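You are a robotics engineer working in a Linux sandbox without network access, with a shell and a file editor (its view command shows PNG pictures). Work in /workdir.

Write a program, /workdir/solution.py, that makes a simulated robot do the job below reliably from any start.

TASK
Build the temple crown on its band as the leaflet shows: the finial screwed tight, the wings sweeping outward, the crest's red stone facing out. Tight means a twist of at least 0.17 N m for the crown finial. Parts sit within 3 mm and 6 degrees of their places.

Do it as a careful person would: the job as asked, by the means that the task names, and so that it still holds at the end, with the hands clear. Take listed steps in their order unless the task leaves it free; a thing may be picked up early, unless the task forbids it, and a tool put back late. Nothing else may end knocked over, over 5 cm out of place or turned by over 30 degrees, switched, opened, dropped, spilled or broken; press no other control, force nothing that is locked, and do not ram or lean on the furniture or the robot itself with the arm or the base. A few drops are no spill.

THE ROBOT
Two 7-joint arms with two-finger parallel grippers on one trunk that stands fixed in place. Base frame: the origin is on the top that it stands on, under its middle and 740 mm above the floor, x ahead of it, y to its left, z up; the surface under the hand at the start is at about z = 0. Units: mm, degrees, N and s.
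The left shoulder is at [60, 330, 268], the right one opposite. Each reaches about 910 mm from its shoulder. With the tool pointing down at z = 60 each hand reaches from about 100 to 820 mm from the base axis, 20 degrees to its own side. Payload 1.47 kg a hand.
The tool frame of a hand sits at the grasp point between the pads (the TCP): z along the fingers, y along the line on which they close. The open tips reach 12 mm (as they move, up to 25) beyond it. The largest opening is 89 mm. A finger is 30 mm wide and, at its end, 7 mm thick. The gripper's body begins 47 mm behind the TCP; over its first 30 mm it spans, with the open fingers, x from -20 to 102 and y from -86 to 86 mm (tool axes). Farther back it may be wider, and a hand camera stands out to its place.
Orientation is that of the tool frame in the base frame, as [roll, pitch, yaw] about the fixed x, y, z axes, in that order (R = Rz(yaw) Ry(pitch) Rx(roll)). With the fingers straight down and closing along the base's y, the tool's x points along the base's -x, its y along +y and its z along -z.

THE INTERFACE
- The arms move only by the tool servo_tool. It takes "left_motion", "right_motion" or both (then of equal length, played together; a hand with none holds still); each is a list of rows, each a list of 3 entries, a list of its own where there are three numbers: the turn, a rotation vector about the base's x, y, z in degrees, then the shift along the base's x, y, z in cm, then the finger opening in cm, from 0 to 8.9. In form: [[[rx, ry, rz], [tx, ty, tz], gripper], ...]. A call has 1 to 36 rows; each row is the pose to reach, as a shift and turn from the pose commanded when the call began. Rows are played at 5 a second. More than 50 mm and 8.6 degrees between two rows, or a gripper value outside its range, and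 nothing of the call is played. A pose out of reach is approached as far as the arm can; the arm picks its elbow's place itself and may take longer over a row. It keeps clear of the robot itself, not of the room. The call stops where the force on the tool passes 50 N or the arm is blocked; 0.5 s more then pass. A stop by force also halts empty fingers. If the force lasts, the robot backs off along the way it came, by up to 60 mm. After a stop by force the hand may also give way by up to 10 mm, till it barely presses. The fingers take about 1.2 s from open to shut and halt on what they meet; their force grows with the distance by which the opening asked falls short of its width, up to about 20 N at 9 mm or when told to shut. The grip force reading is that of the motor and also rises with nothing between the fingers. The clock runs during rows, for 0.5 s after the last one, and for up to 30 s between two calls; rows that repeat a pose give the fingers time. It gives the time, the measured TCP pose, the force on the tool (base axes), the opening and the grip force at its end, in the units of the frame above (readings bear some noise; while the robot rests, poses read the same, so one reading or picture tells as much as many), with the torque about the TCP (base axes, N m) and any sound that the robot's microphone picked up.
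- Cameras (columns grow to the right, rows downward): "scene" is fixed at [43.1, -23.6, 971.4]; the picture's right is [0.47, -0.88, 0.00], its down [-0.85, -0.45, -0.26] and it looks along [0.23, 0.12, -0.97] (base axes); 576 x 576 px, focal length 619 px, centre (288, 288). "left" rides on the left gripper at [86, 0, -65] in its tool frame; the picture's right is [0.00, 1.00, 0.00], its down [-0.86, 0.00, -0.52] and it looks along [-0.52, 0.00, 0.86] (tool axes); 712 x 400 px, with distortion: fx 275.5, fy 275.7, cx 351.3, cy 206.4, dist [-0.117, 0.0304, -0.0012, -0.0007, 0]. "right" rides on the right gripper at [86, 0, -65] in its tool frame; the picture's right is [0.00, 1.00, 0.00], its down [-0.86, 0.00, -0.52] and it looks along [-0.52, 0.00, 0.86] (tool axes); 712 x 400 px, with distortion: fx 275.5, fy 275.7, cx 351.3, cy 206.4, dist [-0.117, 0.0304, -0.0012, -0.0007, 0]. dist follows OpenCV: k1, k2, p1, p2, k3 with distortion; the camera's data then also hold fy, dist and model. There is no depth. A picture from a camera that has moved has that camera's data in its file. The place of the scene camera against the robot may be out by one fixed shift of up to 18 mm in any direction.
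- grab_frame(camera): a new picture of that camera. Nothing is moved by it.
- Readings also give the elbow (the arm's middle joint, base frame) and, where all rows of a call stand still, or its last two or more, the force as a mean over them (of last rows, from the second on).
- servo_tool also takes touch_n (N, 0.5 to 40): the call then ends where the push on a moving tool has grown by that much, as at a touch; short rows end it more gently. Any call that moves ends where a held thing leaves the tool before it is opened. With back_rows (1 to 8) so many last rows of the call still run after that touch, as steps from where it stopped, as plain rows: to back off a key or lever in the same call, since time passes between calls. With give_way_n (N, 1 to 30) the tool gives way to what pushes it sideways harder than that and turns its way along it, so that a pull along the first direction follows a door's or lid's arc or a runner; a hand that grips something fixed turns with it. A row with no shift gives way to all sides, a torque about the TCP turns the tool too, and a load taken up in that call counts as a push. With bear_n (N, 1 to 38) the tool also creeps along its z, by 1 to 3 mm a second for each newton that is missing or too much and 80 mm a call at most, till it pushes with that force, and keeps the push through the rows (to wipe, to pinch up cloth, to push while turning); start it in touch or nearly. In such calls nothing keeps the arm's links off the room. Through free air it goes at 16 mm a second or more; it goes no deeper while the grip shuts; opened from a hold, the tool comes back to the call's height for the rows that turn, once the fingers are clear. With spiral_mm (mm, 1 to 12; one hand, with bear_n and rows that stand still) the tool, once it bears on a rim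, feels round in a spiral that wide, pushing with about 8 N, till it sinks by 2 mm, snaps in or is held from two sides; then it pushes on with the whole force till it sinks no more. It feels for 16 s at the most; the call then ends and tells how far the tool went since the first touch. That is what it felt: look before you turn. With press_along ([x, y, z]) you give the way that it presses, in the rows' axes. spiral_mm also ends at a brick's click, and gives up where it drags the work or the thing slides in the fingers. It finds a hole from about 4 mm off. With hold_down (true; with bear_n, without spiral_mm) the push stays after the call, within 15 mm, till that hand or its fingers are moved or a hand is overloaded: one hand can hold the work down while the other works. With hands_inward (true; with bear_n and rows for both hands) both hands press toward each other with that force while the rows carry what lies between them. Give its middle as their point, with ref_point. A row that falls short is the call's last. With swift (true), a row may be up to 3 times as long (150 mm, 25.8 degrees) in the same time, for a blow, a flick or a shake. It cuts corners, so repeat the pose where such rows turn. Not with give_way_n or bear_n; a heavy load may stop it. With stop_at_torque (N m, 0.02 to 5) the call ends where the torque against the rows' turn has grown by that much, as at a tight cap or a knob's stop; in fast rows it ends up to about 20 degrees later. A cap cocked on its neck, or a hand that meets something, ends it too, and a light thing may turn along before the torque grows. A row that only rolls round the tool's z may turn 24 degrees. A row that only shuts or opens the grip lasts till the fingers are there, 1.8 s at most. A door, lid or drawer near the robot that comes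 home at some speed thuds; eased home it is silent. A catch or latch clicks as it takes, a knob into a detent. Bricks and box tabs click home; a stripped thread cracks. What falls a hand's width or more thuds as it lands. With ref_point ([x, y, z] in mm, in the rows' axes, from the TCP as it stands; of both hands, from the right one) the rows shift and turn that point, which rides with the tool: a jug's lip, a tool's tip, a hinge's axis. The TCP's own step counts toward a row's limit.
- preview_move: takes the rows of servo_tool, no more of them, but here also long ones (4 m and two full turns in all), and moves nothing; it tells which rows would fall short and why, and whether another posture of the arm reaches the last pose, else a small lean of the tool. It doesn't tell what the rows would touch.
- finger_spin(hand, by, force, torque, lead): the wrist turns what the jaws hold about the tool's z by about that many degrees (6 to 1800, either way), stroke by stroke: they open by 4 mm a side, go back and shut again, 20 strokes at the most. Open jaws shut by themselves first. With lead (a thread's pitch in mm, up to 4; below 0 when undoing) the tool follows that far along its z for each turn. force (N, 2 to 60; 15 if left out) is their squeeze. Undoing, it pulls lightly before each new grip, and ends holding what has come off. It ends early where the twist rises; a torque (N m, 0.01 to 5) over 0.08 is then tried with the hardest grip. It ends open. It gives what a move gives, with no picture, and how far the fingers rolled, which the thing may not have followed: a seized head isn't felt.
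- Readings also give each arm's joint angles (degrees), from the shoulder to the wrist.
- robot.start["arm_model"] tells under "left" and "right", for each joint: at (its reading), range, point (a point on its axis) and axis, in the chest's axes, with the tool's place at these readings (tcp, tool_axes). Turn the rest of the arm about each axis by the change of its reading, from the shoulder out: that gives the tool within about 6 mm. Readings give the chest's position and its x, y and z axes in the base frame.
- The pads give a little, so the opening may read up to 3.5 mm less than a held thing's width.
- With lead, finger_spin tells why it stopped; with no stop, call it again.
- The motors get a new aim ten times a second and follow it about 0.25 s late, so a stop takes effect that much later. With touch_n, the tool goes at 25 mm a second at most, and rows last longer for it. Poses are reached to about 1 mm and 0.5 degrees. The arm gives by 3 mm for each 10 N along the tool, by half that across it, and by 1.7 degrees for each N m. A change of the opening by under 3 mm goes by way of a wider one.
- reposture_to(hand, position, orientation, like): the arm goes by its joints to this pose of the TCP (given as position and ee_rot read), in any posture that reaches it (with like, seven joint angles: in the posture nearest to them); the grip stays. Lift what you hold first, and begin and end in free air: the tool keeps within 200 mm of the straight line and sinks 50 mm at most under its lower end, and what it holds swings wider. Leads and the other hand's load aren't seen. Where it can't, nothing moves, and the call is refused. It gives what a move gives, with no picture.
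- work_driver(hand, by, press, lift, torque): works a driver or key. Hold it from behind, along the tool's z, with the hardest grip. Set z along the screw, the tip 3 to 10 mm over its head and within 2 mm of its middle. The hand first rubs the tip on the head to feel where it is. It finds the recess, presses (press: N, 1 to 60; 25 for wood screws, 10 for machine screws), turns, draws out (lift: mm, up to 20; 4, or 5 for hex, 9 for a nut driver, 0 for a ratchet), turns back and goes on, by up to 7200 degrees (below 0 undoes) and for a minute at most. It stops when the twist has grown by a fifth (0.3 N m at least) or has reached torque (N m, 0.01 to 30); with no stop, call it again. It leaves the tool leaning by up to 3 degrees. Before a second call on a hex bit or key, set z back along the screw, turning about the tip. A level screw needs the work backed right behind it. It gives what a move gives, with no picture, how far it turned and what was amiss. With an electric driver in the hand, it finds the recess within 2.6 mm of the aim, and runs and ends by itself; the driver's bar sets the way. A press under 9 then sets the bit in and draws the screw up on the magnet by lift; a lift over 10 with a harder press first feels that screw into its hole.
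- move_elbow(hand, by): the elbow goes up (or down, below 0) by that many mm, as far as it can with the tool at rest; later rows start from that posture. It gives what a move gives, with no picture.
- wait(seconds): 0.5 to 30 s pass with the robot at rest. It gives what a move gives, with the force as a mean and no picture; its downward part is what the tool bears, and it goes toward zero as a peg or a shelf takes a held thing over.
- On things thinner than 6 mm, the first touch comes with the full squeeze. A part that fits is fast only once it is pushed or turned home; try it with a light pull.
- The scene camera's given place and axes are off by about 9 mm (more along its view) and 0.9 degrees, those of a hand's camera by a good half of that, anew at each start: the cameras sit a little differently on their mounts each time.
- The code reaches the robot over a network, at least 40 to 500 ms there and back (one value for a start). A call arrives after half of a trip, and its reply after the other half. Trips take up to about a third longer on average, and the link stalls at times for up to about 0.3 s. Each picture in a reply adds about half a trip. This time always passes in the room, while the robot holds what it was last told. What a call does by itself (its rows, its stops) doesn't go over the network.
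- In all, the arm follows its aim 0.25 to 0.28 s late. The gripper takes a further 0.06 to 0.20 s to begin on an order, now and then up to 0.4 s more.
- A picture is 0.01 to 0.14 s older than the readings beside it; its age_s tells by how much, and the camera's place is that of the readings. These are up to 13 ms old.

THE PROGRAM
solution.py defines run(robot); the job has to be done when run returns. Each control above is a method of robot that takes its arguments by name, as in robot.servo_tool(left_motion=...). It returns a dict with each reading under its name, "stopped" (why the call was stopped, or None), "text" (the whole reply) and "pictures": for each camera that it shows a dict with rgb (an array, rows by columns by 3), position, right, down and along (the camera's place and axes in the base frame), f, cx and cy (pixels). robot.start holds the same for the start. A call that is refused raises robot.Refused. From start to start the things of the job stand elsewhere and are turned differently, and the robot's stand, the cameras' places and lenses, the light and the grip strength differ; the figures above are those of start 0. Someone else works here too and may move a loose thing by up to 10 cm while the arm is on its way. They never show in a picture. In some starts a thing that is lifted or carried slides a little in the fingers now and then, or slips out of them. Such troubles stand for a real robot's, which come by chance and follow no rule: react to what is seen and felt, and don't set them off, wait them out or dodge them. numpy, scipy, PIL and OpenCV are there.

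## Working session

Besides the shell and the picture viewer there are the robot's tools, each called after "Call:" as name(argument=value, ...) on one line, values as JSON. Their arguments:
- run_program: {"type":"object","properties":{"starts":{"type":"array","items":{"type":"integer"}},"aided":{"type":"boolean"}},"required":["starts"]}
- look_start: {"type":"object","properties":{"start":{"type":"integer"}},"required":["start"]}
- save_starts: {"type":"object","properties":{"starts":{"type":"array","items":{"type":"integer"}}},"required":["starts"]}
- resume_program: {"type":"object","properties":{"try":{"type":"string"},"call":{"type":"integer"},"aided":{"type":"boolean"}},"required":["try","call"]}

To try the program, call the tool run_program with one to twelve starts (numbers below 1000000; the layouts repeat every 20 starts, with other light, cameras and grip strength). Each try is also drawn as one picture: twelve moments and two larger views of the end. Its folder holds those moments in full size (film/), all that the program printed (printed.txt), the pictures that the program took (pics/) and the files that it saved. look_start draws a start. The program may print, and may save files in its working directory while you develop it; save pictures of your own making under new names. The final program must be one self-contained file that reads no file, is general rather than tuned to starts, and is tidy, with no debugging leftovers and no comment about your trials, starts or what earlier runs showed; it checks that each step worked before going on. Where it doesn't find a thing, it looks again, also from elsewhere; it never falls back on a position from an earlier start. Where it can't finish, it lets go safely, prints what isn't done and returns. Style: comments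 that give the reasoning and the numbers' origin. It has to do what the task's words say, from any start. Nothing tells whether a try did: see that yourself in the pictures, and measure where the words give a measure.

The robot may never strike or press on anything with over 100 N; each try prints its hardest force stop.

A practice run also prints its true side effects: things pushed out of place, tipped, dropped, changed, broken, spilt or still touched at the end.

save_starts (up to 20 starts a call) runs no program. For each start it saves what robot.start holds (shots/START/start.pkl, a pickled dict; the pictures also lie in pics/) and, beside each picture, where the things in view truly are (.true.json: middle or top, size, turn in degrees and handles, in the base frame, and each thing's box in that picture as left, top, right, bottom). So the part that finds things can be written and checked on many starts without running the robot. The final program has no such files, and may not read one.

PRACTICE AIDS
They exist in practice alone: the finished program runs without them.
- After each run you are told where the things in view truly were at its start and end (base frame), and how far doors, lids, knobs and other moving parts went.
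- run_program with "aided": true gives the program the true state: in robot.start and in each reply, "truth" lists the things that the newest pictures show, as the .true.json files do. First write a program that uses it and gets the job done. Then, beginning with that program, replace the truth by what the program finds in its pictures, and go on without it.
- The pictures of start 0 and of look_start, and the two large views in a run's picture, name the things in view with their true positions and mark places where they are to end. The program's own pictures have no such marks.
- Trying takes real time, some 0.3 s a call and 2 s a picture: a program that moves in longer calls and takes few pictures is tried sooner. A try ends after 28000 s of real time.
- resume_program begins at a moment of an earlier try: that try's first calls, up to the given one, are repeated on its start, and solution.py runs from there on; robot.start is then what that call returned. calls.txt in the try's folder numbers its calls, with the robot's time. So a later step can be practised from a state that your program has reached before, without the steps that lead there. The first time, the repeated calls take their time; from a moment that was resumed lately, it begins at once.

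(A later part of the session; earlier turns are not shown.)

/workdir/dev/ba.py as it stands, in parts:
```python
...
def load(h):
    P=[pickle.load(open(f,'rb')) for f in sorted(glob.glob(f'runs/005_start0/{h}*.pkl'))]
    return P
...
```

```bash
mkdir -p /workdir/dev/src; cd /workdir/dev/src; cat > 10_geometry.py <<'E'
import itertools

import cv2
import numpy as np
from scipy.spatial.transform import Rotation

# --------------------------------------------------------------------------- geometry
# Lengths are in mm and angles in degrees. A pose is a 4 x 4 matrix.

X, Y, Z = np.eye(3)


def unit(vectors):
    return vectors / np.maximum(np.linalg.norm(vectors, axis=-1, keepdims=True), 1e-9)


def wrap(angle):
    return (angle + 180) % 360 - 180


def angle_between(a, b):
    return np.degrees(np.arctan2(np.linalg.norm(np.cross(a, b), axis=-1), np.sum(a * b, axis=-1)))


def heading_of(vector):
    return np.degrees(np.arctan2(vector[..., 1], vector[..., 0]))


def shifted(offset):
    pose = np.eye(4)
    pose[:3, 3] = offset
    return pose


def turned(rotation_vector):
    pose = np.eye(4)
    pose[:3, :3] = Rotation.from_rotvec(rotation_vector, degrees=True).as_matrix()
    return pose


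def turn_of(pose):
    return Rotation.from_matrix(pose[..., :3, :3]).as_rotvec(degrees=True)


def swing(a, b):
    """The shortest turn that takes direction a to direction b."""
    return turned(unit(np.cross(a, b) + 1e-8 * X) * angle_between(a, b))


def place(pose):
    return pose[..., :3, 3]


def moved(pose, points):
    return points @ np.swapaxes(pose[..., :3, :3], -1, -2) + place(pose)[..., None, :]


def between(start, goal, share):
    pose = turned(turn_of(goal @ inverse(start)) * share) @ start
    pose[:3, 3] = place(start) + (place(goal) - place(start)) * share
    return pose


inverse = np.linalg.inv


def pointing(heading, tilt):
    """Fingers down and camera side toward the heading; a tilt above 0 lifts the camera side."""
    return turned(Z * heading) @ turned(-Y * tilt) @ turned(X * 180)


class Solid:
    """A box, or a cylinder about its own z, given by two opposite corners in some frame."""

    def __init__(self, low, high, cylinder=False, frame=np.eye(4)):
        self.low, self.high, self.cylinder = np.minimum(low, high), np.maximum(low, high), cylinder
        self.frame, self.half = frame, (self.high - self.low) / 2
        self.middle = moved(frame, (self.high + self.low) / 2)[0]

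    def at(self, pose):
        return Solid(self.low, self.high, self.cylinder, pose @ self.frame)

    def distance(self, points):
        local = np.abs((points - self.middle) @ self.frame[:3, :3])
        x, y, z = local[..., 0], local[..., 1], local[..., 2] - self.half[2]
        if self.cylinder:
            x = np.hypot(x, y) - self.half[0]
            y = np.minimum(x, 0)
        else:
            x, y = x - self.half[0], y - self.half[1]
        outside = np.sqrt(np.maximum(x, 0) ** 2 + np.maximum(y, 0) ** 2 + np.maximum(z, 0) ** 2)
        return outside + np.minimum(np.maximum(np.maximum(x, y), z), 0)

    def surface(self, spacing):
        counts = np.ceil(2 * self.half / spacing).astype(int) + 1
        grid = np.array(list(itertools.product(*[np.linspace(-1, 1, n) for n in counts])))
        grid = grid[np.abs(grid).max(axis=1) == 1]
        if self.cylinder:
            grid[:, :2] = unit(grid[:, :2]) * np.abs(grid[:, :2]).max(axis=1, keepdims=True)
        return (grid * self.half) @ self.frame[:3, :3].T + self.middle


def column(radius, bottom, top, x=0, y=0):
    return Solid([x - radius, y - radius, bottom], [x + radius, y + radius, top], cylinder=True)


def clearance(points, solids):
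    """The least distance from each set of points (last but one axis) to any of the solids."""
    least = np.full(points.shape[:-2], FAR)
    low, high = points.reshape(-1, 3).min(axis=0), points.reshape(-1, 3).max(axis=0)
    for solid in solids:
        if solid.distance((low + high) / 2) < np.linalg.norm(high - low) / 2 + FAR:
            least = np.minimum(least, solid.distance(points).min(axis=-1))
    return least


FAR = 100.0  # no clearance needs to be known beyond this

E
cat > 20_kinematics.py <<'E'

# --------------------------------------------------------------------------- the robot's shape

FULL_OPENING = 89
# The hand camera in the tool frame, as specified; columns: right, down, along, place.
CAMERA_MOUNT = shifted([86, 0, -65]) @ turned(-Y * 31.07) @ turned(Z * 90)


def fingertip(opening):
    """How far the tips reach past the TCP: they swing on 55 mm links, from 12 mm open to 25 mm shut."""
    return np.sqrt(55 ** 2 - (opening / 2 - 9) ** 2) - 30


def finger_solids(opening):
    """Pad, back, knuckle and links of both fingers in the tool frame, measured from pictures."""
    gap, tip, linkage = opening / 2, fingertip(opening), 54 + 0.4 * opening
    return [Solid([-width, side * gap, tip - back], [width, side * outer, tip - front])
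            for side in (1, -1)
            for width, outer, back, front in ((16, gap + 7, 41, 0), (9, gap + 14, 45, 8), (15, gap + 20, 60, 41),
                                              (8, gap + 30, 70, 48), (15, linkage, 100, 60))]


# The gripper's body in three steps, its plug, and the camera with its stalk.
PALM = [Solid([-23, -54, -60], [23, 54, -45]), Solid([-33, -54, -100], [33, 54, -60]), column(42, -170, -100),
        Solid([-58, -20, -125], [-30, 20, -75]), Solid([70, -22, -92], [106, 22, -50]),
        Solid([33, -10, -125], [80, 10, -80])]
PALM_POINTS = np.vstack([solid.surface(18) for solid in PALM])


def hand_points(opening):
    return np.vstack([PALM_POINTS] + [solid.surface(8 if solid.high[2] > -20 else 15)
                                      for solid in finger_solids(opening)])


LINK_RADIUS = 52
# The camera mast (foot, bracket, pole) and the two arms' columns.
STAND = [column(50, 0, 60), Solid([-75, -28, 0], [68, 28, 105]), Solid([-80, -18, 0], [18, 18, 1000]),
         column(64, 0, 12, 60, 330), column(52, 0, 330, 60, 330),
         column(64, 0, 12, 60, -330), column(52, 0, 330, 60, -330)]


class Chain:
    """The kinematics of one arm, from robot.start["arm_model"], for many postures at once."""

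    def __init__(self, model, chest):
        self.zero, self.limits = np.array(model["at"]), np.array(model["range"])
        self.points = moved(chest, np.array(model["point"]))
        self.axes = unit(np.array(model["axis"])) @ chest[:3, :3].T
        tool = shifted(model["tcp"])
        tool[:3, :3] = Rotation.from_matrix(np.array(model["tool_axes"]).T).as_matrix()
        self.tool = chest @ tool

    def forward(self, joints):
        """The tool's poses, and a point on each joint's axis with that axis."""
        pose, points, axes = np.tile(np.eye(4), (len(joints), 1, 1)), [], []
        for point, axis, angle in zip(self.points, self.axes, (joints - self.zero).T):
            points.append(moved(pose, point)[:, 0])
            axes.append(pose[:, :3, :3] @ axis)
            step = np.tile(np.eye(4), (len(joints), 1, 1))
            step[:, :3, :3] = Rotation.from_rotvec(np.outer(angle, axis), degrees=True).as_matrix()
            step[:, :3, 3] = point - step[:, :3, :3] @ point
            pose = pose @ step
        return pose @ self.tool, np.stack(points, axis=1), np.stack(axes, axis=1)

    def solve(self, goals):
        """Elbow-up postures for the goals, and the degrees that each has to spare at its joints' ends."""
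        joints = np.tile([0.0, -10, 0, 120, 0, 70, 0], (len(goals), 1))
        wrists = place(goals) - 200 * goals[:, :3, 2]
        joints[:, 0] = heading_of(wrists - self.points[0]) * np.sign(self.axes[0, 2])
        # Damped least squares for the place and the direction of the tool. The freedom that is
        # left goes into keeping the upper arm (joint 3) and the forearm (joint 5) unrolled.
        unroll = np.diag([0, 0, 1, 0, 0.25, 0]) * 1e-3
        for _ in range(30):
            tool, points, axes = self.forward(joints)
            along = tool[:, None, :3, 2]
            jacobian = np.concatenate([np.cross(axes, place(tool)[:, None] - points) / 150,
                                       np.cross(axes, along)], axis=2)[:, :6]
            error = np.concatenate([(place(goals) - place(tool)) / 150, goals[:, :3, 2] - along[:, 0]], axis=1)
            normal = jacobian @ np.swapaxes(jacobian, 1, 2) + unroll + 2e-3 * np.eye(6)
            pull = jacobian @ error[..., None] - (np.radians(joints[:, :6]) @ unroll)[..., None]
            step = np.degrees(np.linalg.solve(normal, pull)[..., 0])
            joints[:, :6] += step / np.maximum(1, np.abs(step).max(axis=1, keepdims=True) / 15)
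        tool, _, axes = self.forward(joints)
        joints[:, 6] = np.sum(turn_of(goals @ inverse(tool)) * axes[:, 6], axis=1)
        spare = np.minimum(joints - self.limits[:, 0], self.limits[:, 1] - joints).min(axis=1)
        missed = np.linalg.norm(place(goals) - place(tool), axis=1) + angle_between(goals[:, :3, 2], tool[:, :3, 2])
        return joints, np.where(missed < 3, spare, -missed)

    def link_points(self, joints):
        """Points along the middle of the arm, from the elbow to the flange."""
        tool, points, _ = self.forward(joints)
        flange = place(tool) - 190 * tool[:, :3, 2]
        forearm = [points[:, 3] + (points[:, 5] - points[:, 3]) * share for share in np.linspace(0, 1, 6)]
        return np.stack(forearm + [points[:, 6], flange], axis=1)

E
cd /workdir; cat > dev/t1.py <<'E'
import pickle,time
exec(open('dev/src/10_geometry.py').read()); exec(open('dev/src/20_kinematics.py').read())
np.set_printoptions(precision=1,suppress=True,linewidth=200)
d=pickle.load(open('shots/0/start.pkl','rb'))
print(CAMERA_MOUNT*100,len(hand_points(50)))
for h in('left','right'):
    c=Chain(d['arm_model'][h],shifted(d['chest position']))
    print(c.tool)
    G=np.array([shifted(p)@pointing(a,t) for p,a,t in [([350,-200,300],25,0),([413.8,89.9,43.3],50,30),([219.4,-74.2,95],58,30),([389,230,38],60,0),([299.8,-68.7,116],90,40),([195,-263,66],90,45),([195,-263,66],-90,45),([195,-350,66],-90,45),([195,-350,66],90,-45),([195,-350,66],90,45)]])
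    t=time.time(); q,s=c.solve(G); print(time.time()-t); print(np.c_[q,s]); print(c.link_points(q)[0], c.forward(q)[1][0])
    t=time.time(); q,s=c.solve(np.tile(G,(100,1,1))); print(time.time()-t)
E
python3 dev/t1.py
```

```text
[[    0.    -85.7   -51.6  8600. ]
 [  100.      0.      0.      0. ]
 [    0.    -51.6    85.7 -6500. ]
 [    0.      0.      0.    100. ]] 994
[[ -1.    0.    0.  382.8]
 [  0.    1.    0.  260.3]
 [  0.    0.   -1.  307.4]
 [  0.    0.    0.    1. ]]
0.020792007446289062
[[   61.3    27.      0.     69.      0.     84.1    86.3    72. ]
 [ -149.7   -89.3    60.7   -15.8    88.4    87.6    97.1  -270.3]
 [   76.5    26.5   -19.2   139.5   -31.1    35.2   145.2  -233.1]
 [   76.8    27.9   -71.1   100.1    30.7    70.1    57.9  -287.2]
 [   67.5    38.8    -2.3    89.2   -13.8    89.3   160.2   -39.1]
 [  115.8   180.4    55.1  -200.4    18.1   243.1   166.7  -964.4]
 [   66.1    19.2     0.1    80.7    12.4    55.3   -28.2  -327.7]
 [   72.2    28.5     1.1    96.7    17.6    24.3   -30.4  -153.3]
 [   72.2    28.5     1.1    96.7    17.6    24.3   148.7  -153.3]
 [  183.7   184.3   117.4  -193.5    14.7   237.2   167.9 -1011.1]]
[[ 146.2  172.5  505.2]
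 [ 179.7  111.3  513.6]
 [ 213.2   50.2  521.9]
 [ 246.6  -11.   530.2]
 [ 280.1  -72.2  538.5]
 [ 313.6 -133.4  546.8]
 [ 350.  -200.   449.8]
 [ 350.  -200.   490. ]] [[  60.   330.2  267.9]
 [  60.   330.2  267.9]
 [ 123.7  213.6  529.1]
 [ 146.2  172.5  505.2]
 [ 313.6 -133.4  546.8]
 [ 313.6 -133.4  546.8]
 [ 350.  -200.   449.8]]
14.220953226089478
[[  -1.    -0.    -0.   371.3]
 [  -0.     1.     0.  -124.4]
 [  -0.     0.    -1.   313.1]
 [   0.     0.     0.     1. ]]
0.016810894012451172
[[  24.1  -31.7   -0.   134.1    0.    77.6   -0.9   46.9]
 [  38.5  -30.6   24.1  182.    42.2    0.2  -28.  -265.1]
 [ 385.1  -19.3 -233.1   89.8  -12.6   79.7   97.4 -662.7]
 [-108.9  178.2   18.7  155.2   -2.6 -152.8  170.1 -462.8]
 [  10.6  -30.5    7.9  169.6   59.9   47.6 -117.7  -83.8]
 [ -71.4   87.2   51.5  158.3   54.7  -28.8 -179.5 -218.2]
 [ 125.5  -63.8  -56.1  151.   -46.6  122.4 -170.  -137.9]
 [ 383.8  -18.3 -230.5  115.1   54.4   88.4 -138.6 -604.2]
 [ 383.8  -18.3 -230.5  115.1   54.4   88.4   41.4 -604.2]
 [-251.2  -75.8    2.9   15.8   39.8  201.3   53.8 -451.6]]
[[ -39.8 -374.4  544.8]
 [  24.3 -345.8  545.2]
 [  88.4 -317.1  545.6]
 [ 152.5 -288.4  546. ]
 [ 216.6 -259.7  546.4]
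 [ 280.7 -231.1  546.8]
 [ 350.  -200.   449.8]
 [ 350.  -200.   490. ]] [[  60.  -329.8  267.9]
 [  60.  -329.8  267.9]
 [ -80.6 -392.7  517.1]
 [ -39.8 -374.4  544.8]
 [ 280.7 -231.1  546.8]
 [ 280.7 -231.1  546.8]
 [ 350.  -200.   449.8]]
16.3974506855011
```

```bash
cd /workdir; sed -i 's/points.append(moved(pose, point)\[:, 0\])/points.append(pose[:, :3, :3] @ point + place(pose))/' dev/src/20_kinematics.py; python3 dev/t1.py | grep -v "^ \[ *[-0-9. ]\{20,23\}\]"
```

```text
[[    0.    -85.7   -51.6  8600. ]
 [  100.      0.      0.      0. ]
 [    0.    -51.6    85.7 -6500. ]
 [    0.      0.      0.    100. ]] 994
[[ -1.    0.    0.  382.8]
0.016380786895751953
[[  61.3   27.     0.    69.     0.    84.1   86.3   72. ]
 [  48.7   15.4   -3.3  133.7  -44.6   43.6  131.9   43.1]
 [  80.    20.2   -1.7  114.2  -21.    69.6  147.9   27.1]
 [  16.9   -0.2   -0.   154.9    0.    25.3   76.9   26.1]
 [  68.1   36.6   -1.6   86.3  -14.    94.5  160.1   14.9]
 [  83.    68.3   -7.    37.5   -2.4  106.2  166.6  -42.9]
 [  59.    33.7   10.3  127.3  -27.9  -25.     5.4   53.7]
 [  59.9   43.8   16.4  108.5  -17.9  -14.2   -3.4   72.5]
 [  59.9   43.8   16.4  108.5  -17.9  -14.2  176.6   -1.6]
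 [  83.    68.7   -4.5   35.4   -2.4  105.4  168.1 -120.1]]
[[ 146.2  172.5  505.2]
0.14890122413635254
[[  -1.    -0.    -0.   371.3]
 [  -0.     1.     0.  -124.4]
 [  -0.     0.    -1.   313.1]
 [   0.     0.     0.     1. ]]
0.015591859817504883
[[  24.1  -31.7   -0.   134.1    0.    77.6   -0.9   46.9]
 [  49.6   24.3    0.2  135.4   -0.2   -9.7   -0.1   45.6]
 [  58.   -31.     0.1  185.4   -0.1   -4.4    0.1   -4.4]
 [  59.5   47.7    0.    78.8    0.    53.5   -0.4   70.3]
 [  41.5  -19.    -4.5  163.5   74.6   30.7 -118.1   17.5]
 [ -28.4  -37.8   -5.5  184.8   37.4   65.4 -148.    -3.8]
 [  57.6   -9.9    0.9  163.7  -23.3   68.3  165.5    9.5]
 [  41.7  -26.4    3.2  177.8  -31.9   66.8  157.2    3.2]
 [  41.7  -26.4    3.2  177.8  -31.9   66.8  -22.8    3.2]
 [ -50.3  -18.1   -1.9  171.4   27.6   67.4 -162.1    9.6]]
[[ -39.8 -374.4  544.8]
0.1473243236541748
```

```bash
cd /workdir/dev/src; cat > 30_arm.py <<'E'

# --------------------------------------------------------------------------- moving an arm

TRAVEL_FLOOR = 205  # a hand crosses the table above this: the finished crown is 189 mm high


class Trouble(Exception):
    """A step did not work out. It may be tried again."""


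def still(opening, rows=1):
    return [[[0, 0, 0], [0, 0, 0], opening / 10]] * rows


def lean_and_heading(pose):
    """Splits a tool's orientation into a lean away from straight down and a heading."""
    lean = swing(-Z, pose[:3, 2])
    return turn_of(lean), heading_of((inverse(lean) @ pose)[:3, 0])


def straight(start, goal, step=40, turn=8):
    count = max(np.linalg.norm(place(goal) - place(start)) / step,
                np.linalg.norm(turn_of(goal @ inverse(start))) / turn, 1)
    return [between(start, goal, share) for share in np.linspace(0, 1, int(np.ceil(count)) + 1)[1:]]


class Arm:
    """One arm with its gripper and camera."""

    def __init__(self, robot, side):
        self.robot, self.side, self.reply = robot, side, robot.start
        chest = shifted(robot.start["chest position"])
        chest[:3, :3] = np.array(robot.start["chest axes"]).T
        self.chain = Chain(robot.start["arm_model"][side], chest)
        self.shoulder = self.chain.points[0]
        self.opening = FULL_OPENING  # as ordered
        self.bias = np.zeros(3)  # from the pose readings to the poses that come with the pictures
        self.mount_error = np.eye(4)  # from the camera's given pose to its true one
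        self.load = np.zeros((0, 3))  # points on what the hand holds, in the tool frame
        self.partner = None

    def reading(self, name):
        return np.array(self.reply[f"{self.side}_{name}"], float)

    @property
    def pose(self):
        pose = shifted(self.reading("position") + self.bias)
        pose[:3, :3] = Rotation.from_euler("xyz", self.reading("ee_rot"), degrees=True).as_matrix()
        return pose

    @property
    def width(self):
        return float(np.clip(self.reading("width"), 0, FULL_OPENING))

    @property
    def stopped(self):
        return self.reply["stopped"]

    def hand_solids(self):
        return [solid.at(self.pose) for solid in PALM + finger_solids(self.width)]

    def solids(self):
        links = np.vstack([self.shoulder, self.chain.link_points(self.reading("joint angles")[None])[0]])
        return self.hand_solids() + [column(LINK_RADIUS, 0, np.linalg.norm(b - a)).at(shifted(a) @ swing(Z, b - a))
                                     for a, b in zip(links, links[1:])]

    def assess(self, poses, points, solids):
        """For each pose: degrees to spare in the joints, and the clearance of the given points and the links."""
        joints, spare = self.chain.solve(poses)
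        links = self.chain.link_points(joints)
        return spare, np.minimum(clearance(moved(poses, points), solids), clearance(links, solids) - LINK_RADIUS)

    def call(self, control, **arguments):
        try:
            self.reply = getattr(self.robot, control)(**arguments)
        except self.robot.Refused as refusal:
            raise Trouble(f"{control} was refused: {refusal}")

    def rows(self, rows, **options):
        self.call("servo_tool", **{self.side + "_motion": rows}, **options)

    def play(self, path, **options):
        """Follows the poses until the path ends or the robot stops."""
        origin = self.pose
        for first in range(0, len(path), 36):
            piece = path[first:first + 36]
            self.rows([[turn_of(pose @ inverse(origin)).tolist(), ((place(pose) - place(origin)) / 10).tolist(),
                        self.opening / 10] for pose in piece], **options)
            origin = piece[-1]
            if self.stopped:
                return

    def glide(self, goal, step=25, **options):
        self.play(straight(self.pose, goal, step), **options)

    def set_opening(self, opening):
        self.opening = float(np.clip(opening, 0, FULL_OPENING))
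        self.rows(still(self.opening))

    def settle(self, goal):
        """Joint friction leaves a move up to 1.5 mm off; damped corrections bring that under 0.4 mm."""
        for _ in range(6):
            error = place(goal) - place(self.pose)
            if np.linalg.norm(error[:2]) < 0.4 and abs(error[2]) < 1.2:
                return
            self.play([between(self.pose, goal, 0.7)])

    def crossing(self, goal, bulge, winding):
        """Poses from here to the goal, bent away from the shoulder and with a whole turn added if asked."""
        start = self.pose
        (lean, heading), (end_lean, end_heading) = lean_and_heading(start), lean_and_heading(goal)
        sweep, run = wrap(end_heading - heading) + winding, place(goal) - place(start)
        away = unit((place(start) + run / 2 - self.shoulder) * [1, 1, 0]) * bulge
        count = max((np.linalg.norm(run) + 4 * bulge) / 40, np.hypot(sweep, np.linalg.norm(end_lean - lean)) / 7, 1)
        return np.array([shifted(place(start) + run * s + away * 4 * s * (1 - s))
                         @ turned(lean + (end_lean - lean) * s) @ pointing(heading + sweep * s, 0)
                         for s in np.linspace(0, 1, int(np.ceil(count)) + 1)])

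    def travel(self, goal, solids):
        """Goes up, across above everything on the table, and down to the goal."""
        points = np.vstack([hand_points(max(self.width, self.opening)), self.load])
        solids = solids + self.partner.solids()
        routes = []
        for bulge, winding, extra in itertools.product((0, 70, 140), (0, 360, -360), (0, 80)):
            path = self.crossing(goal, bulge, winding)
            # Each pose is raised just as far as it needs, but the path never dips between its ends.
            needed = np.maximum(path[:, 2, 3], TRAVEL_FLOOR + extra - moved(path, points)[..., 2].min(axis=1)
                                + path[:, 2, 3])
            path[:, 2, 3] = np.minimum(np.maximum.accumulate(needed), np.maximum.accumulate(needed[::-1])[::-1])
            roll = np.r_[self.reading("joint angles")[6], self.chain.solve(path)[0][:, 6]]
            if np.abs(np.diff(roll)).max() < 150:  # else the wrist would have to roll through its stop
                spare, room = self.assess(path, points, solids)
                routes.append((min(spare.min(), 8) + min(room.min(), 30) - (bulge + extra) / 100, len(routes), path))
                if spare.min() >= 8 and room.min() >= 30:
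                    break
        if not routes:
            raise Trouble(f"the {self.side} arm has no route")
        path = max(routes)[2]
        legs = [self.pose, *path, goal]
        self.play([pose for a, b in zip(legs, legs[1:]) if not np.allclose(a, b, atol=1e-3)
                   for pose in straight(a, b, 45, 8.4)] + [goal])
        if self.stopped:
            raise Trouble(f"the {self.side} arm was stopped on its way: {self.stopped}")
        self.raise_elbow()
        if np.linalg.norm(place(goal) - place(self.pose)) > 8 or np.linalg.norm(turn_of(goal @ inverse(self.pose))) > 4:
            raise Trouble(f"the {self.side} arm fell short of its goal")

    def raise_elbow(self):
        """The robot lets its elbow drift sideways on long moves; all plans count on an upright one."""
        if abs(self.reading("joint angles")[2] - self.chain.solve(self.pose[None])[0][0, 2]) > 25:
            self.call("move_elbow", hand=self.side, by=250)

    def park(self, solids):
        outward = np.sign(self.shoulder[1])
        goal = shifted(self.shoulder * [1, 1, 0] + [230, 210 * outward, 290]) @ pointing(40 * outward, 0)
        if np.linalg.norm(place(goal) - place(self.pose)) > 20:
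            self.travel(goal, solids)

    def picture(self):
        picture = self.robot.grab_frame(camera=self.side)["pictures"][self.side]
        self.bias += picture["position"] - place(self.pose @ CAMERA_MOUNT)
        return picture

E
cd /workdir; cat > dev/s1.py <<'E'

import pickle
np.set_printoptions(precision=1,suppress=True,linewidth=200)
LEAF=[Solid([0,-900,-100],[400,900,400],frame=shifted([495,0,0])@turned(Y*33))]
def run(robot):
    L,R=Arm(robot,'left'),Arm(robot,'right'); L.partner,R.partner=R,L
    solids=STAND+LEAF; data=[]
    T={}
    for t in robot.start['truth']: T.setdefault(t['name'],[]).append(t)
    B=np.array(T['bedded crown band'][0]['centre'],float); B[2]=60
    def shot(arm,goals,tag):
        goals=np.array(goals); pts=hand_points(89)
        spare,room=arm.assess(goals,pts,solids+arm.partner.solids()+[Solid([-999,-999,0],[999,999,170])])
        k=np.argmax(np.minimum(spare,20)+np.minimum(room,30)-np.arange(len(goals))*.01)
        t0=arm.reply['clock']
        try: arm.travel(goals[k],solids)
        except Trouble as e: print('TROUBLE',e)
        b0=arm.bias.copy(); p=dict(arm.picture()); p.update(side=arm.side,tag=tag,tool=arm.pose,width=arm.width,joints=arm.reading('joint angles'),bias=arm.bias.copy()); data.append(p)
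        print(tag,arm.side[0],k,'spare %.0f room %.0f'%(spare[k],room[k]),place(goals[k]),'err',place(arm.pose-goals[k]),arm.reading('joint angles').round(),arm.chain.solve(goals[k:k+1])[0][0].round(),'bias',arm.bias,arm.reply['clock'])
    def aim(target,head,tilt,dist):
        Rt=pointing(head,tilt); C=Rt@CAMERA_MOUNT
        return shifted(target-C[:3,2]*dist-place(C))@Rt
    L.park(solids)
    for arm,ys in((R,(-300,-80)),(L,(280,80))):
        for y in ys:
            t=np.array([290.,y,0]); az=heading_of(t-arm.shoulder)
            shot(arm,[aim(t,d,tl,360) for d in(0,15,-15,30,-30) for tl in(25,15,5)],'over')
        az=heading_of(B-arm.shoulder)
        for rel,tilt,dist in((0,31,260),(-70,0,240),(-140,5,240),(0,-5,240),(70,0,240),(140,5,240)):
            shot(arm,[aim(B,az+rel+d,tilt+e,dist) for d in(0,10,-10,20,-20,30,-30) for e in(0,-10,10,-20)],'orbit')
        arm.park(solids)
    pickle.dump(dict(views=data,truth=robot.grab_frame(camera='scene')['truth'],start=T),open('data.pkl','wb'))
E
cat dev/src/10*.py dev/src/20*.py dev/src/30*.py dev/s1.py > solution.py
```

```text
(no output)
```

Call:
run_program(starts=[0,2,15,17], aided=true)

```text
start 0: the program ran to its end; ended at 103 s after 42 calls; force stops 0; side effects: none; picture: runs/010_start0/film.png
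truly, at the start (base frame, mm): bedded crown band middle [300.0, 64.0, 85.0], turned 149.0 degrees; large crown tier middle [276.0, 313.0, 28.0], turned 8.0 degrees; medium crown tier middle [148.0, 207.0, 21.0], turned -132.0 degrees; small crown tier middle [109.0, -74.0, 12.0], turned -55.0 degrees; round crown fan middle [355.0, -150.0, 60.0], turned -90.0 degrees; leaf crest middle [195.0, -150.0, 48.0], turned -90.0 degrees; crown wing middle [275.0, -105.0, 46.0], turned -90.0 degrees; crown wing middle [275.0, -205.0, 46.0], turned -90.0 degrees; crown finial middle [423.0, 228.0, 33.0], turned 144.0 degrees; red work board middle [320.0, 50.0, 13.0], turned -90.0 degrees; blue work t-shirt middle [299.0, 490.0, 50.0]; crown leaflet middle [610.0, 56.0, 133.0], turned -89.0 degrees; yellow polishing cloth middle [541.0, 441.0, 20.0]; washing basket middle [385.0, 494.0, 30.0], turned -90.0 degrees; folded blue t-shirt middle [345.0, -436.0, 29.0], turned -90.0 degrees; pink polishing cloth middle [539.0, 544.0, 27.0]
truly, at the end (base frame, mm): bedded crown band middle [300.0, 64.0, 85.0], turned 149.0 degrees; large crown tier middle [276.0, 313.0, 28.0], turned 8.0 degrees; medium crown tier middle [148.0, 207.0, 21.0], turned -132.0 degrees; small crown tier middle [109.0, -74.0, 12.0], turned -55.0 degrees; round crown fan middle [355.0, -150.0, 60.0], turned -90.0 degrees; leaf crest middle [195.0, -150.0, 48.0], turned -90.0 degrees; crown wing middle [275.0, -105.0, 46.0], turned -90.0 degrees; crown wing middle [275.0, -205.0, 46.0], turned -90.0 degrees; crown finial middle [423.0, 228.0, 33.0], turned 144.0 degrees; blue work t-shirt middle [299.0, 490.0, 50.0]; folded blue t-shirt middle [345.0, -436.0, 29.0], turned -90.0 degrees; washing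 basket middle [385.0, 494.0, 30.0], turned -90.0 degrees; folded blue t-shirt middle [359.0, -434.0, 9.0], turned -91.0 degrees; wooden cloth tray middle [355.0, 695.0, 10.0], turned 0.0 degrees; pink polishing cloth middle [539.0, 544.0, 27.0]; yellow polishing cloth middle [541.0, 441.0, 20.0]
0.3  0.2] [ 50. -41.  10. 151. -17.  57.  66.] [ 57. -40.   4. 151. -22.  58.  70.] bias [ 1.4  0.4 -0.2] 20.3
orbit r 0 spare 25 room 31 [279.2  29.9 220. ] err [-0.1 -0.4  1.1] [ 70. -27. -13. 156. -14.  20.  11.] [ 59. -26.  -0. 156.   0.  19.  -0.] bias [ 1.1  0.2 -0.2] 24.5
orbit r 2 spare 57 room 20 [312.6  61.5 205. ] err [ 0.2 -1.1 -0.1] [ 60.  -2.   1. 124. -12.  55.  79.] [ 61.  -1.   0. 124. -12.  55.  79.] bias [ 0.9 -0.2 -0.3] 28.9
orbit r 0 spare 34 room 20 [303.8  38.8 203.3] err [0.3 0.9 0.2] [ 56.  -1.   2. 121.  -4.  64. 142.] [ 58.  -1.   0. 121.  -4.  63. 141.] bias [ 0.7 -0.2 -0.5] 33.5
orbit r 2 spare 60 room 20 [313.3  85.7 203.3] err [-0.5  0.  -1.3] [ 54.   1.   5. 121.  -0.  53.   0.] [ 59.   1.   0. 121.   0.  53.  -0.] bias [ 0.8  0.5 -0.5] 40.0
orbit r 2 spare 57 room 20 [292.   74.1 205. ] err [-0.2 -0.6  0.5] [ 52.  -2.   4. 124.  12.  55. -79.] [ 56.  -1.  -0. 124.  12.  55. -79.] bias [ 0.6  0.4 -0.3] 44.5
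orbit r 0 spare 34 room 20 [275.9  55.9 203.3] err [-0.1  0.2 -0.7] [  53.   -1.    6.  121.    4.   64. -142.] [  59.   -1.   -0.  121.    4.   63. -141.] bias [ 0.4 -0.1 -0.3] 48.9
over l 1 spare 22 room 48 [323.4 280.  260.9] err [-1.5 -0.3 -2.6] [ -6. -60.  15. 159.  13.  66.  -1.] [ 12. -57.   1. 159.  -3.  64.  14.] bias [ 0.2  1.  -1. ] 61.4
over l 0 spare 30 room 48 [277.6  80.  262.7] err [-0.8  1.2  1. ] [ 45. -42.  14. 152. -14.  56.  63.] [ 57. -40.   4. 151. -22.  58.  71.] bias [ 0.7  0.5 -0.7] 66.4
orbit l 1 spare 22 room 38 [292.3  72.6 224.5] err [ 2.  -0.8  0.2] [ 60. -41. -12. 159. -13.  41.  10.] [ 48. -40.  -0. 159.   0.  40.   0.] bias [ 0.3  0.1 -1.1] 69.7
orbit l 2 spare 38 room 20 [294.   52.6 205. ] err [-0.4  0.5  0.6] [ 78. -25. -30. 143.  -4.  56. -67.] [ 46. -21.  -1. 143.  11.  56. -79.] bias [-0.2  0.2 -0.9] 75.2
orbit l 0 spare 34 room 20 [274.8  67.5 203.3] err [-0.1 -0.2 -0.4] [  80.  -24.  -29.  141.   -8.   64. -130.] [  49.  -21.   -0.  141.    4.   63. -141.] bias [-0.5  0.5 -1. ] 80.9
orbit l 2 spare 40 room 20 [317.1  45.1 203.3] err [-0.7 -0.6 -0.2] [ 55. -19.  -6. 141.  -2.  53.   2.] [ 48. -19.  -0. 141.   0.  52.   0.] bias [-0.2  0.3 -1.1] 87.4
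orbit l 2 spare 38 room 20 [311.9  68.8 205. ] err [ 1.3  0.8 -0.1] [ 42. -22.   9. 143.  -8.  55.  76.] [ 50. -21.   1. 143. -11.  56.  79.] bias [ 0.2  0.7 -1.2] 91.9
orbit l 0 spare 34 room 20 [299.1  89.4 203.3] err [-1.1 -0.3  0.5] [ 31. -22.  15. 141.   2.  64. 136.] [ 47. -21.   0. 141.  -4.  63. 141.] bias [-0.1  0.6 -1. ] 96.3

start 2: the program ran to its end; ended at 94 s after 43 calls; force stops 0; side effects: none; picture: runs/010_start2/film.png
truly, at the start (base frame, mm): bedded crown band middle [207.0, -38.0, 85.0], turned -60.0 degrees; large crown tier middle [365.0, 97.0, 28.0], turned 126.0 degrees; medium crown tier middle [148.0, 156.0, 21.0], turned -65.0 degrees; small crown tier middle [406.0, 244.0, 24.0], turned -70.0 degrees; round crown fan middle [355.0, -250.0, 60.0], turned -90.0 degrees; leaf crest middle [195.0, -250.0, 48.0], turned -90.0 degrees; crown wing middle [275.0, -205.0, 46.0], turned -90.0 degrees; crown wing middle [275.0, -305.0, 46.0], turned -90.0 degrees; crown finial middle [247.0, 197.0, 33.0], turned -126.0 degrees; crown leaflet middle [602.0, -83.0, 133.0], turned -92.0 degrees; red work board middle [320.0, -50.0, 13.0], turned -90.0 degrees; folded blue t-shirt middle [346.0, -536.0, 29.0], turned -89.0 degrees; folded blue t-shirt middle [359.0, -534.0, 9.0], turned -91.0 degrees; blue work t-shirt middle [299.0, 391.0, 50.0]; yellow polishing cloth middle [541.0, 341.0, 20.0]; washing basket middle [385.0, 394.0, 30.0], turned -90.0 degrees
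truly, at the end (base frame, mm): bedded crown band middle [207.0, -38.0, 85.0], turned -60.0 degrees; large crown tier middle [365.0, 97.0, 28.0], turned 126.0 degrees; medium crown tier middle [148.0, 156.0, 21.0], turned -65.0 degrees; small crown tier middle [406.0, 244.0, 24.0], turned -70.0 degrees; round crown fan middle [355.0, -250.0, 60.0], turned -90.0 degrees; leaf crest middle [195.0, -250.0, 48.0], turned -90.0 degrees; crown wing middle [275.0, -205.0, 46.0], turned -90.0 degrees; crown wing middle [275.0, -305.0, 46.0], turned -90.0 degrees; crown finial middle [247.0, 197.0, 33.0], turned -126.0 degrees; folded blue t-shirt middle [346.0, -536.0, 29.0], turned -89.0 degrees; blue work t-shirt middle [299.0, 391.0, 50.0]; folded blue t-shirt middle [359.0, -534.0, 9.0], turned -91.0 degrees; wooden cloth tray middle [355.0, 595.0, 10.0], turned 0.0 degrees; washing basket middle [385.0, 394.0, 30.0], turned -90.0 degrees; pink polishing cloth middle [539.0, 445.0, 27.0]; stamped ingot middle [355.0, 870.0, 8.0], turned -80.0 degrees
1.   0.5] [ 29. -46.  28. 152.   1.  55.  52.] [ 57. -40.   4. 151. -22.  58.  71.] bias [ 0.8 -0.3 -0.6] 16.7
orbit r 3 spare 30 room 39 [214.7 -22.6 224. ] err [ 0.3 -0.5  0.2] [ 53. -34.  10. 151.   8.  52.  -6.] [ 63. -33.   0. 151.  -0.  51.   0.] bias [ 0.7 -0.1 -0.3] 20.0
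orbit r 2 spare 32 room 20 [219.8 -39.5 205. ] err [-0.7 -0.3  0.3] [ 43. -31.  22. 149.   2.  57.  68.] [ 65. -28.   1. 149. -11.  57.  79.] bias [ 0.6 -0.9  0.1] 24.9
orbit r 0 spare 34 room 20 [212.9 -62.8 203.3] err [ 0.4 -0.2 -0.3] [ 38. -30.  22. 146.   8.  66. 130.] [ 62. -28.   0. 147.  -3.  65. 141.] bias [ 0.7 -0.7 -0.2] 30.0
orbit r 2 spare 34 room 20 [218.4 -15.3 203.3] err [ 0.2  0.8 -0.5] [ 66. -25.  -2. 146.  -1.  54.   1.] [ 63. -25.   0. 147.  -0.  53.   0.] bias [ 0.5 -0.3 -0.3] 35.9
orbit r 2 spare 32 room 20 [198.2 -28.6 205. ] err [-1.5 -0.3 -0.9] [ 82. -30. -20. 149.  -0.  57. -70.] [ 61. -28.  -1. 149.  11.  57. -79.] bias [ 0.2 -0.4 -0.3] 39.9
orbit r 0 spare 34 room 20 [183.6 -48.1 203.3] err [ 1.2 -0.5 -0.3] [  89.  -30.  -23.  146.   -8.   65. -130.] [  65.  -28.   -0.  147.    3.   65. -141.] bias [ 0.2 -0.8 -0.4] 45.0
over l 1 spare 22 room 48 [323.4 280.  260.9] err [ 0.3 -2.3 -0. ] [  8. -58.   5. 158.   1.  64.  11.] [ 12. -57.   1. 159.  -3.  64.  14.] bias [ 0.8  0.5 -1. ] 57.0
over l 0 spare 30 room 48 [277.6  80.  262.7] err [-0.3  1.6 -0.1] [ 41. -43.  18. 152. -10.  56.  60.] [ 57. -40.   4. 151. -22.  58.  70.] bias [ 0.7  0.3 -1. ] 60.9
orbit l 1 spare 28 room 38 [202.7 -27.3 224.5] err [ 0.1 -0.8 -0.7] [ 69. -31.  -1. 153.  -1.  36.   1.] [ 68. -31.  -0. 153.   0.  36.  -0.] bias [ 0.3  0.  -0.9] 64.5
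orbit l 2 spare 45 room 20 [197.4 -46.6 205. ] err [-1.4  0.  -0.2] [ 88. -15. -21. 136.   5.  55. -74.] [ 66. -14.  -1. 136.  11.  55. -79.] bias [ 0.3 -0.1 -1.1] 68.3
orbit l 0 spare 34 room 20 [184.6 -26.  203.3] err [-0.1  1.2 -0.5] [  97.  -15.  -26.  134.   -3.   63. -135.] [  69.  -13.   -0.  134.    4.   63. -141.] bias [-0.1  0.7 -1.1] 73.4
orbit l 2 spare 47 room 20 [216.5 -61.6 203.3] err [ 1.4 -1.  -0.1] [ 80. -11. -12. 134.  -3.  52.   2.] [ 68. -11.  -0. 134.   0.  52.  -0.] bias [ 0.4  0.1 -1.3] 79.4
orbit l 2 spare 45 room 20 [219.9 -37.6 205. ] err [0.8 0.7 1.3] [ 72. -14.  -1. 136. -12.  56.  80.] [ 70. -14.   1. 136. -11.  55.  79.] bias [ 0.7  0.2 -0.7] 83.3
orbit l 0 spare 34 room 20 [215.  -13.8 203.3] err [ 0.   0.4 -1.4] [ 62. -13.   5. 134.  -3.  63. 140.] [ 67. -13.   0. 134.  -4.  63. 141.] bias [ 0.6  0.5 -1.2] 87.4

start 15: the program ran to its end; ended at 96 s after 43 calls; force stops 0; side effects: none; picture: runs/010_start15/film.png
truly, at the start (base frame, mm): bedded crown band middle [163.0, -89.0, 85.0], turned -178.0 degrees; large crown tier middle [452.0, -55.0, 28.0], turned 61.0 degrees; medium crown tier middle [329.0, 217.0, 26.0], turned -80.0 degrees; small crown tier middle [231.0, 245.0, 24.0], turned 57.0 degrees; round crown fan middle [355.0, -250.0, 60.0], turned -90.0 degrees; leaf crest middle [195.0, -250.0, 48.0], turned -90.0 degrees; crown wing middle [275.0, -205.0, 46.0], turned -90.0 degrees; crown wing middle [275.0, -305.0, 46.0], turned -90.0 degrees; crown finial middle [275.0, 111.0, 33.0], turned -103.0 degrees; red work board middle [320.0, -50.0, 13.0], turned -90.0 degrees; crown leaflet middle [612.0, -29.0, 133.0], turned -88.0 degrees; yellow polishing cloth middle [541.0, 341.0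, 20.0]; blue work t-shirt middle [299.0, 391.0, 50.0]; washing basket middle [385.0, 394.0, 30.0], turned -90.0 degrees
truly, at the end (base frame, mm): bedded crown band middle [163.0, -89.0, 85.0], turned -178.0 degrees; large crown tier middle [452.0, -55.0, 28.0], turned 61.0 degrees; medium crown tier middle [329.0, 217.0, 26.0], turned -80.0 degrees; small crown tier middle [231.0, 245.0, 24.0], turned 57.0 degrees; round crown fan middle [355.0, -250.0, 60.0], turned -90.0 degrees; leaf crest middle [195.0, -250.0, 48.0], turned -90.0 degrees; crown wing middle [275.0, -205.0, 46.0], turned -90.0 degrees; crown wing middle [275.0, -305.0, 46.0], turned -90.0 degrees; crown finial middle [275.0, 111.0, 33.0], turned -103.0 degrees; folded blue t-shirt middle [346.0, -536.0, 29.0], turned -89.0 degrees; blue work t-shirt middle [299.0, 391.0, 50.0]; folded blue t-shirt middle [359.0, -534.0, 9.0], turned -91.0 degrees; wooden cloth tray middle [355.0, 595.0, 10.0], turned 0.0 degrees; washing basket middle [385.0, 394.0, 30.0], turned -90.0 degrees; pink polishing cloth middle [539.0, 445.0, 27.0]; yellow polishing cloth middle [541.0, 341.0, 20.0]
0.2 1.3 0.4] [ 43. -41.  16. 151. -12.  56.  62.] [ 57. -40.   4. 151. -22.  58.  71.] bias [-0.2  0.3 -0.6] 18.1
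orbit r 3 spare 21 room 39 [169.8 -73.2 224. ] err [-1.2 -1.9  0.2] [ 72. -51.  -4. 160.  -4.  60.   4.] [ 67. -50.  -0. 160.   0.  59.   0.] bias [-0.5  0.4 -0.1] 21.6
orbit r 2 spare 23 room 20 [175.9 -89.7 205. ] err [ 0.4  0.8 -1.2] [ 53. -46.  17. 158.   3.  63.  67.] [ 70. -44.   2. 158.  -9.  63.  78.] bias [0. 0. 0.] 25.2
orbit r 0 spare 25 room 20 [ 170.4 -113.4  203.3] err [ 0.2 -1.4  1.1] [ 50. -45.  14. 156.   6.  71. 131.] [ 65. -43.   1. 156.  -3.  71. 140.] bias [-0.3 -0.1  0.1] 30.4
orbit r 2 spare 24 room 20 [173.  -65.6 203.3] err [-0.1  1.2 -1.1] [ 85. -42. -16. 156. -13.  60.  11.] [ 67. -41.  -0. 157.   0.  59.   0.] bias [-0.4  0.4 -0.3] 36.2
orbit r 2 spare 23 room 20 [153.6 -80.2 205. ] err [0.8 0.7 0.9] [ 80. -46. -17. 158.  -3.  63. -67.] [ 64. -44.  -2. 158.   9.  63. -78.] bias [-0.6  0.3 -0.3] 41.5
orbit r 0 spare 25 room 20 [ 140.3 -100.5  203.3] err [-1.3 -0.4 -0.9] [  97.  -48.  -25.  156.  -15.   73. -122.] [  68.  -43.   -1.  156.    3.   71. -140.] bias [-0.4 -0.1 -0.3] 45.5
over l 1 spare 22 room 48 [323.4 280.  260.9] err [ 1.5 -1.  -1.2] [ -9. -60.  17. 158.  16.  66.  -3.] [ 12. -57.   1. 159.  -3.  64.  14.] bias [ 0.1 -0.2 -0.8] 59.2
over l 0 spare 30 room 48 [277.6  80.  262.7] err [-1.4 -1.   0. ] [ 46. -42.  14. 151. -14.  56.  64.] [ 57. -40.   4. 151. -22.  58.  70.] bias [ 0.3 -0.5 -0.9] 63.3
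orbit l 1 spare 34 room 38 [160.2 -77.8 224.5] err [-0.2 -0.1  0.5] [ 76. -23.   1. 147.   0.  35.   0.] [ 76. -23.  -0. 147.   0.  34.  -0.] bias [ 0.2 -0.7 -1.1] 66.9
orbit l 2 spare 51 room 20 [152.3 -96.2 205. ] err [-1.3  1.1 -0.6] [ 90.  -8. -16. 130.   9.  55. -78.] [ 74.  -7.  -0. 130.  12.  55. -79.] bias [-0.6 -0.7 -1. ] 70.6
orbit l 0 spare 34 room 20 [142.4 -74.  203.3] err [0.6 0.8 1.7] [  92.   -7.  -15.  128.    2.   63. -140.] [  77.   -6.   -0.  128.    4.   63. -141.] bias [-0.6 -0.2 -0.7] 74.8
orbit l 2 spare 54 room 20 [ 169.1 -113.7  203.3] err [ 0.8 -0.  -0.7] [ 84.  -4.  -8. 128.  -1.  52.   1.] [ 76.  -4.  -0. 127.   0.  52.  -0.] bias [-0.2 -0.6 -0.7] 80.8
orbit l 2 spare 51 room 20 [175.8 -90.4 205. ] err [ 0.  -1.5 -0.6] [ 83.  -7.  -4. 129. -12.  55.  80.] [ 78.  -7.   0. 130. -12.  55.  79.] bias [ 0.2 -0.4 -0.9] 84.7
orbit l 0 spare 34 room 20 [174.2 -66.1 203.3] err [0.3 1.5 0.1] [ 75.  -7.   0. 128.  -4.  63. 141.] [ 75.  -6.   0. 128.  -4.  63. 141.] bias [ 0.2  0.2 -1. ] 88.6

start 17: the program ran to its end; ended at 108 s after 42 calls; force stops 0; side effects: none; picture: runs/010_start17/film.png
truly, at the start (base frame, mm): bedded crown band middle [379.0, -162.0, 85.0], turned 64.0 degrees; large crown tier middle [450.0, -5.0, 28.0], turned 124.0 degrees; medium crown tier middle [125.0, 18.0, 14.0], turned 125.0 degrees; small crown tier middle [204.0, -192.0, 24.0], turned -64.0 degrees; round crown fan middle [355.0, -350.0, 60.0], turned -90.0 degrees; leaf crest middle [195.0, -350.0, 48.0], turned -90.0 degrees; crown wing middle [275.0, -305.0, 46.0], turned -90.0 degrees; crown wing middle [275.0, -405.0, 46.0], turned -90.0 degrees; crown finial middle [280.0, 115.0, 33.0], turned -168.0 degrees; folded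 blue t-shirt middle [345.0, -636.0, 29.0], turned -90.0 degrees; crown leaflet middle [610.0, -157.0, 133.0], turned -91.0 degrees; folded blue t-shirt middle [359.0, -634.0, 9.0], turned -91.0 degrees; red work board middle [320.0, -150.0, 13.0], turned -90.0 degrees; yellow polishing cloth middle [541.0, 241.0, 20.0]; washing basket middle [385.0, 294.0, 30.0], turned -90.0 degrees; blue work t-shirt middle [299.0, 290.0, 50.0]
truly, at the end (base frame, mm): bedded crown band middle [379.0, -162.0, 85.0], turned 64.0 degrees; large crown tier middle [450.0, -5.0, 28.0], turned 124.0 degrees; medium crown tier middle [125.0, 18.0, 14.0], turned 125.0 degrees; small crown tier middle [204.0, -192.0, 24.0], turned -64.0 degrees; round crown fan middle [355.0, -350.0, 60.0], turned -90.0 degrees; leaf crest middle [195.0, -350.0, 48.0], turned -90.0 degrees; crown wing middle [275.0, -305.0, 46.0], turned -90.0 degrees; crown wing middle [275.0, -405.0, 46.0], turned -90.0 degrees; crown finial middle [280.0, 115.0, 33.0], turned -168.0 degrees; folded blue t-shirt middle [345.0, -636.0, 29.0], turned -90.0 degrees; wooden cloth tray middle [355.0, 495.0, 10.0], turned 0.0 degrees; folded blue t-shirt middle [359.0, -634.0, 9.0], turned -91.0 degrees; blue work t-shirt middle [299.0, 290.0, 50.0]; stamped ingot middle [355.0, 770.0, 8.0], turned -80.0 degrees; washing basket middle [385.0, 294.0, 30.0], turned -90.0 degrees; pink polishing cloth middle [539.0, 344.0, 27.0]
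  18. 152. -10.  55.  61.] [ 57. -40.   4. 151. -22.  58.  71.] bias [-0.1 -0.3 -0.2] 19.9
orbit r 1 spare 22 room 38 [ 368.8 -167.4  224.5] err [-0.2 -0.8  0.3] [ 44. -41. -16. 158. -17.  42.  13.] [ 28. -40.  -0. 159.   0.  40.  -0.] bias [-0.4  0.1 -0.2] 23.1
orbit r 2 spare 38 room 20 [ 388.5 -170.7  205. ] err [-0.1 -0.3 -0.3] [ 28. -21.   3. 142. -10.  56.  78.] [ 30. -21.   1. 143. -11.  56.  79.] bias [-0.2 -0.8 -0.3] 27.6
orbit r 0 spare 34 room 20 [ 369.4 -185.6  203.3] err [0.  0.8 0.8] [ 17. -20.   9. 140.  -0.  64. 138.] [ 27. -20.   0. 141.  -4.  63. 141.] bias [-0.6 -0.8 -0. ] 32.3
orbit r 2 spare 40 room 20 [ 401.5 -150.1  203.3] err [ 0.6  0.6 -1.1] [ 39. -18. -11. 141.  -4.  52.   3.] [ 28. -18.   0. 141.  -0.  52.  -0.] bias [-0.3 -0.5 -0.5] 39.2
orbit r 2 spare 38 room 20 [ 377.3 -149.2  205. ] err [-0.5 -1.2 -0.4] [ 38. -22. -13. 143.   6.  55. -74.] [ 26. -21.  -1. 143.  11.  56. -79.] bias [-0.4 -0.1 -0.5] 45.5
orbit r 0 spare 34 room 20 [ 354.1 -156.6  203.3] err [-0.7 -0.2  0.2] [  49.  -22.  -19.  141.   -4.   64. -135.] [  29.  -20.   -0.  141.    4.   63. -141.] bias [-1.2 -0.1 -0. ] 50.2
over l 1 spare 22 room 48 [323.4 280.  260.9] err [-0.1  0.1 -0. ] [ -9. -60.  17. 158.  15.  66.  -3.] [ 12. -58.   1. 159.  -3.  64.  14.] bias [ 0.4 -0.1 -1.2] 61.6
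over l 0 spare 30 room 48 [277.6  80.  262.7] err [ 0.3 -0.2 -1.2] [ 49. -41.  11. 152. -17.  56.  66.] [ 57. -40.   4. 151. -22.  58.  71.] bias [ 0.6  0.  -0.6] 66.8
orbit l 0 spare 48 room 31 [ 357.3 -128.5  220. ] err [ 1.8 -0.8  0.5] [ 61.  -1.  -4. 132.  -1.  18.   1.] [ 57.  -1.  -0. 133.   0.  17.  -0.] bias [ 0.3 -0.4 -1. ] 70.8
orbit l 2 spare 88 room 20 [ 371.2 -172.3  205. ] err [-3.2  0.5 -0.9] [ 57.  21.  -2.  94.  12.  62. -78.] [ 54.  22.   1.  93.  10.  62. -77.] bias [-0.1 -0.5 -1.6] 75.7
orbit l 0 spare 34 room 20 [ 354.7 -154.5  203.3] err [1.8 0.1 0.3] [  50.   23.    8.   90.   -0.   71. -139.] [  57.   23.    0.   90.    3.   71. -141.] bias [ 0.1 -0.3 -0.8] 80.4
orbit l 2 spare 92 room 20 [ 392.9 -183.4  203.3] err [1.3 0.2 0.1] [ 68.  25. -13.  89.   6.  61.  -4.] [57. 25.  0. 89.  0. 61. -0.] bias [ 0.4 -0.5 -0.4] 87.2
orbit l 2 spare 88 room 20 [ 391.5 -159.1  205. ] err [0.3 0.6 1. ] [ 82.  24. -27.  93.   2.  62.  69.] [ 60.  22.  -1.  93. -10.  62.  77.] bias [ 0.7 -0.  -0.9] 93.1
orbit l 0 spare 34 room 20 [ 382.1 -136.7  203.3] err [-1.1  0.4 -0.8] [ 76.  24. -24.  91.   7.  71. 135.] [ 57.  23.  -0.  90.  -3.  71. 141.] bias [ 0.5  0.1 -1.1] 99.4
```

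```bash
cd /workdir; ls runs
```

```text
002_start1
003_start0
004_start0
005_start0
006_start0
007_start0
008_start12
009_start7
010_start0
010_start15
010_start17
010_start2
```

```bash
cd /workdir; sed -i 's/^def run(robot):/LOG=open("log.txt","w")\nimport builtins\ndef print(*a): builtins.print(*a,file=LOG,flush=True)\ndef run(robot):/' dev/s1.py; cat dev/src/10*.py dev/src/20*.py dev/src/30*.py dev/s1.py > solution.py
```

```text
(no output)
```

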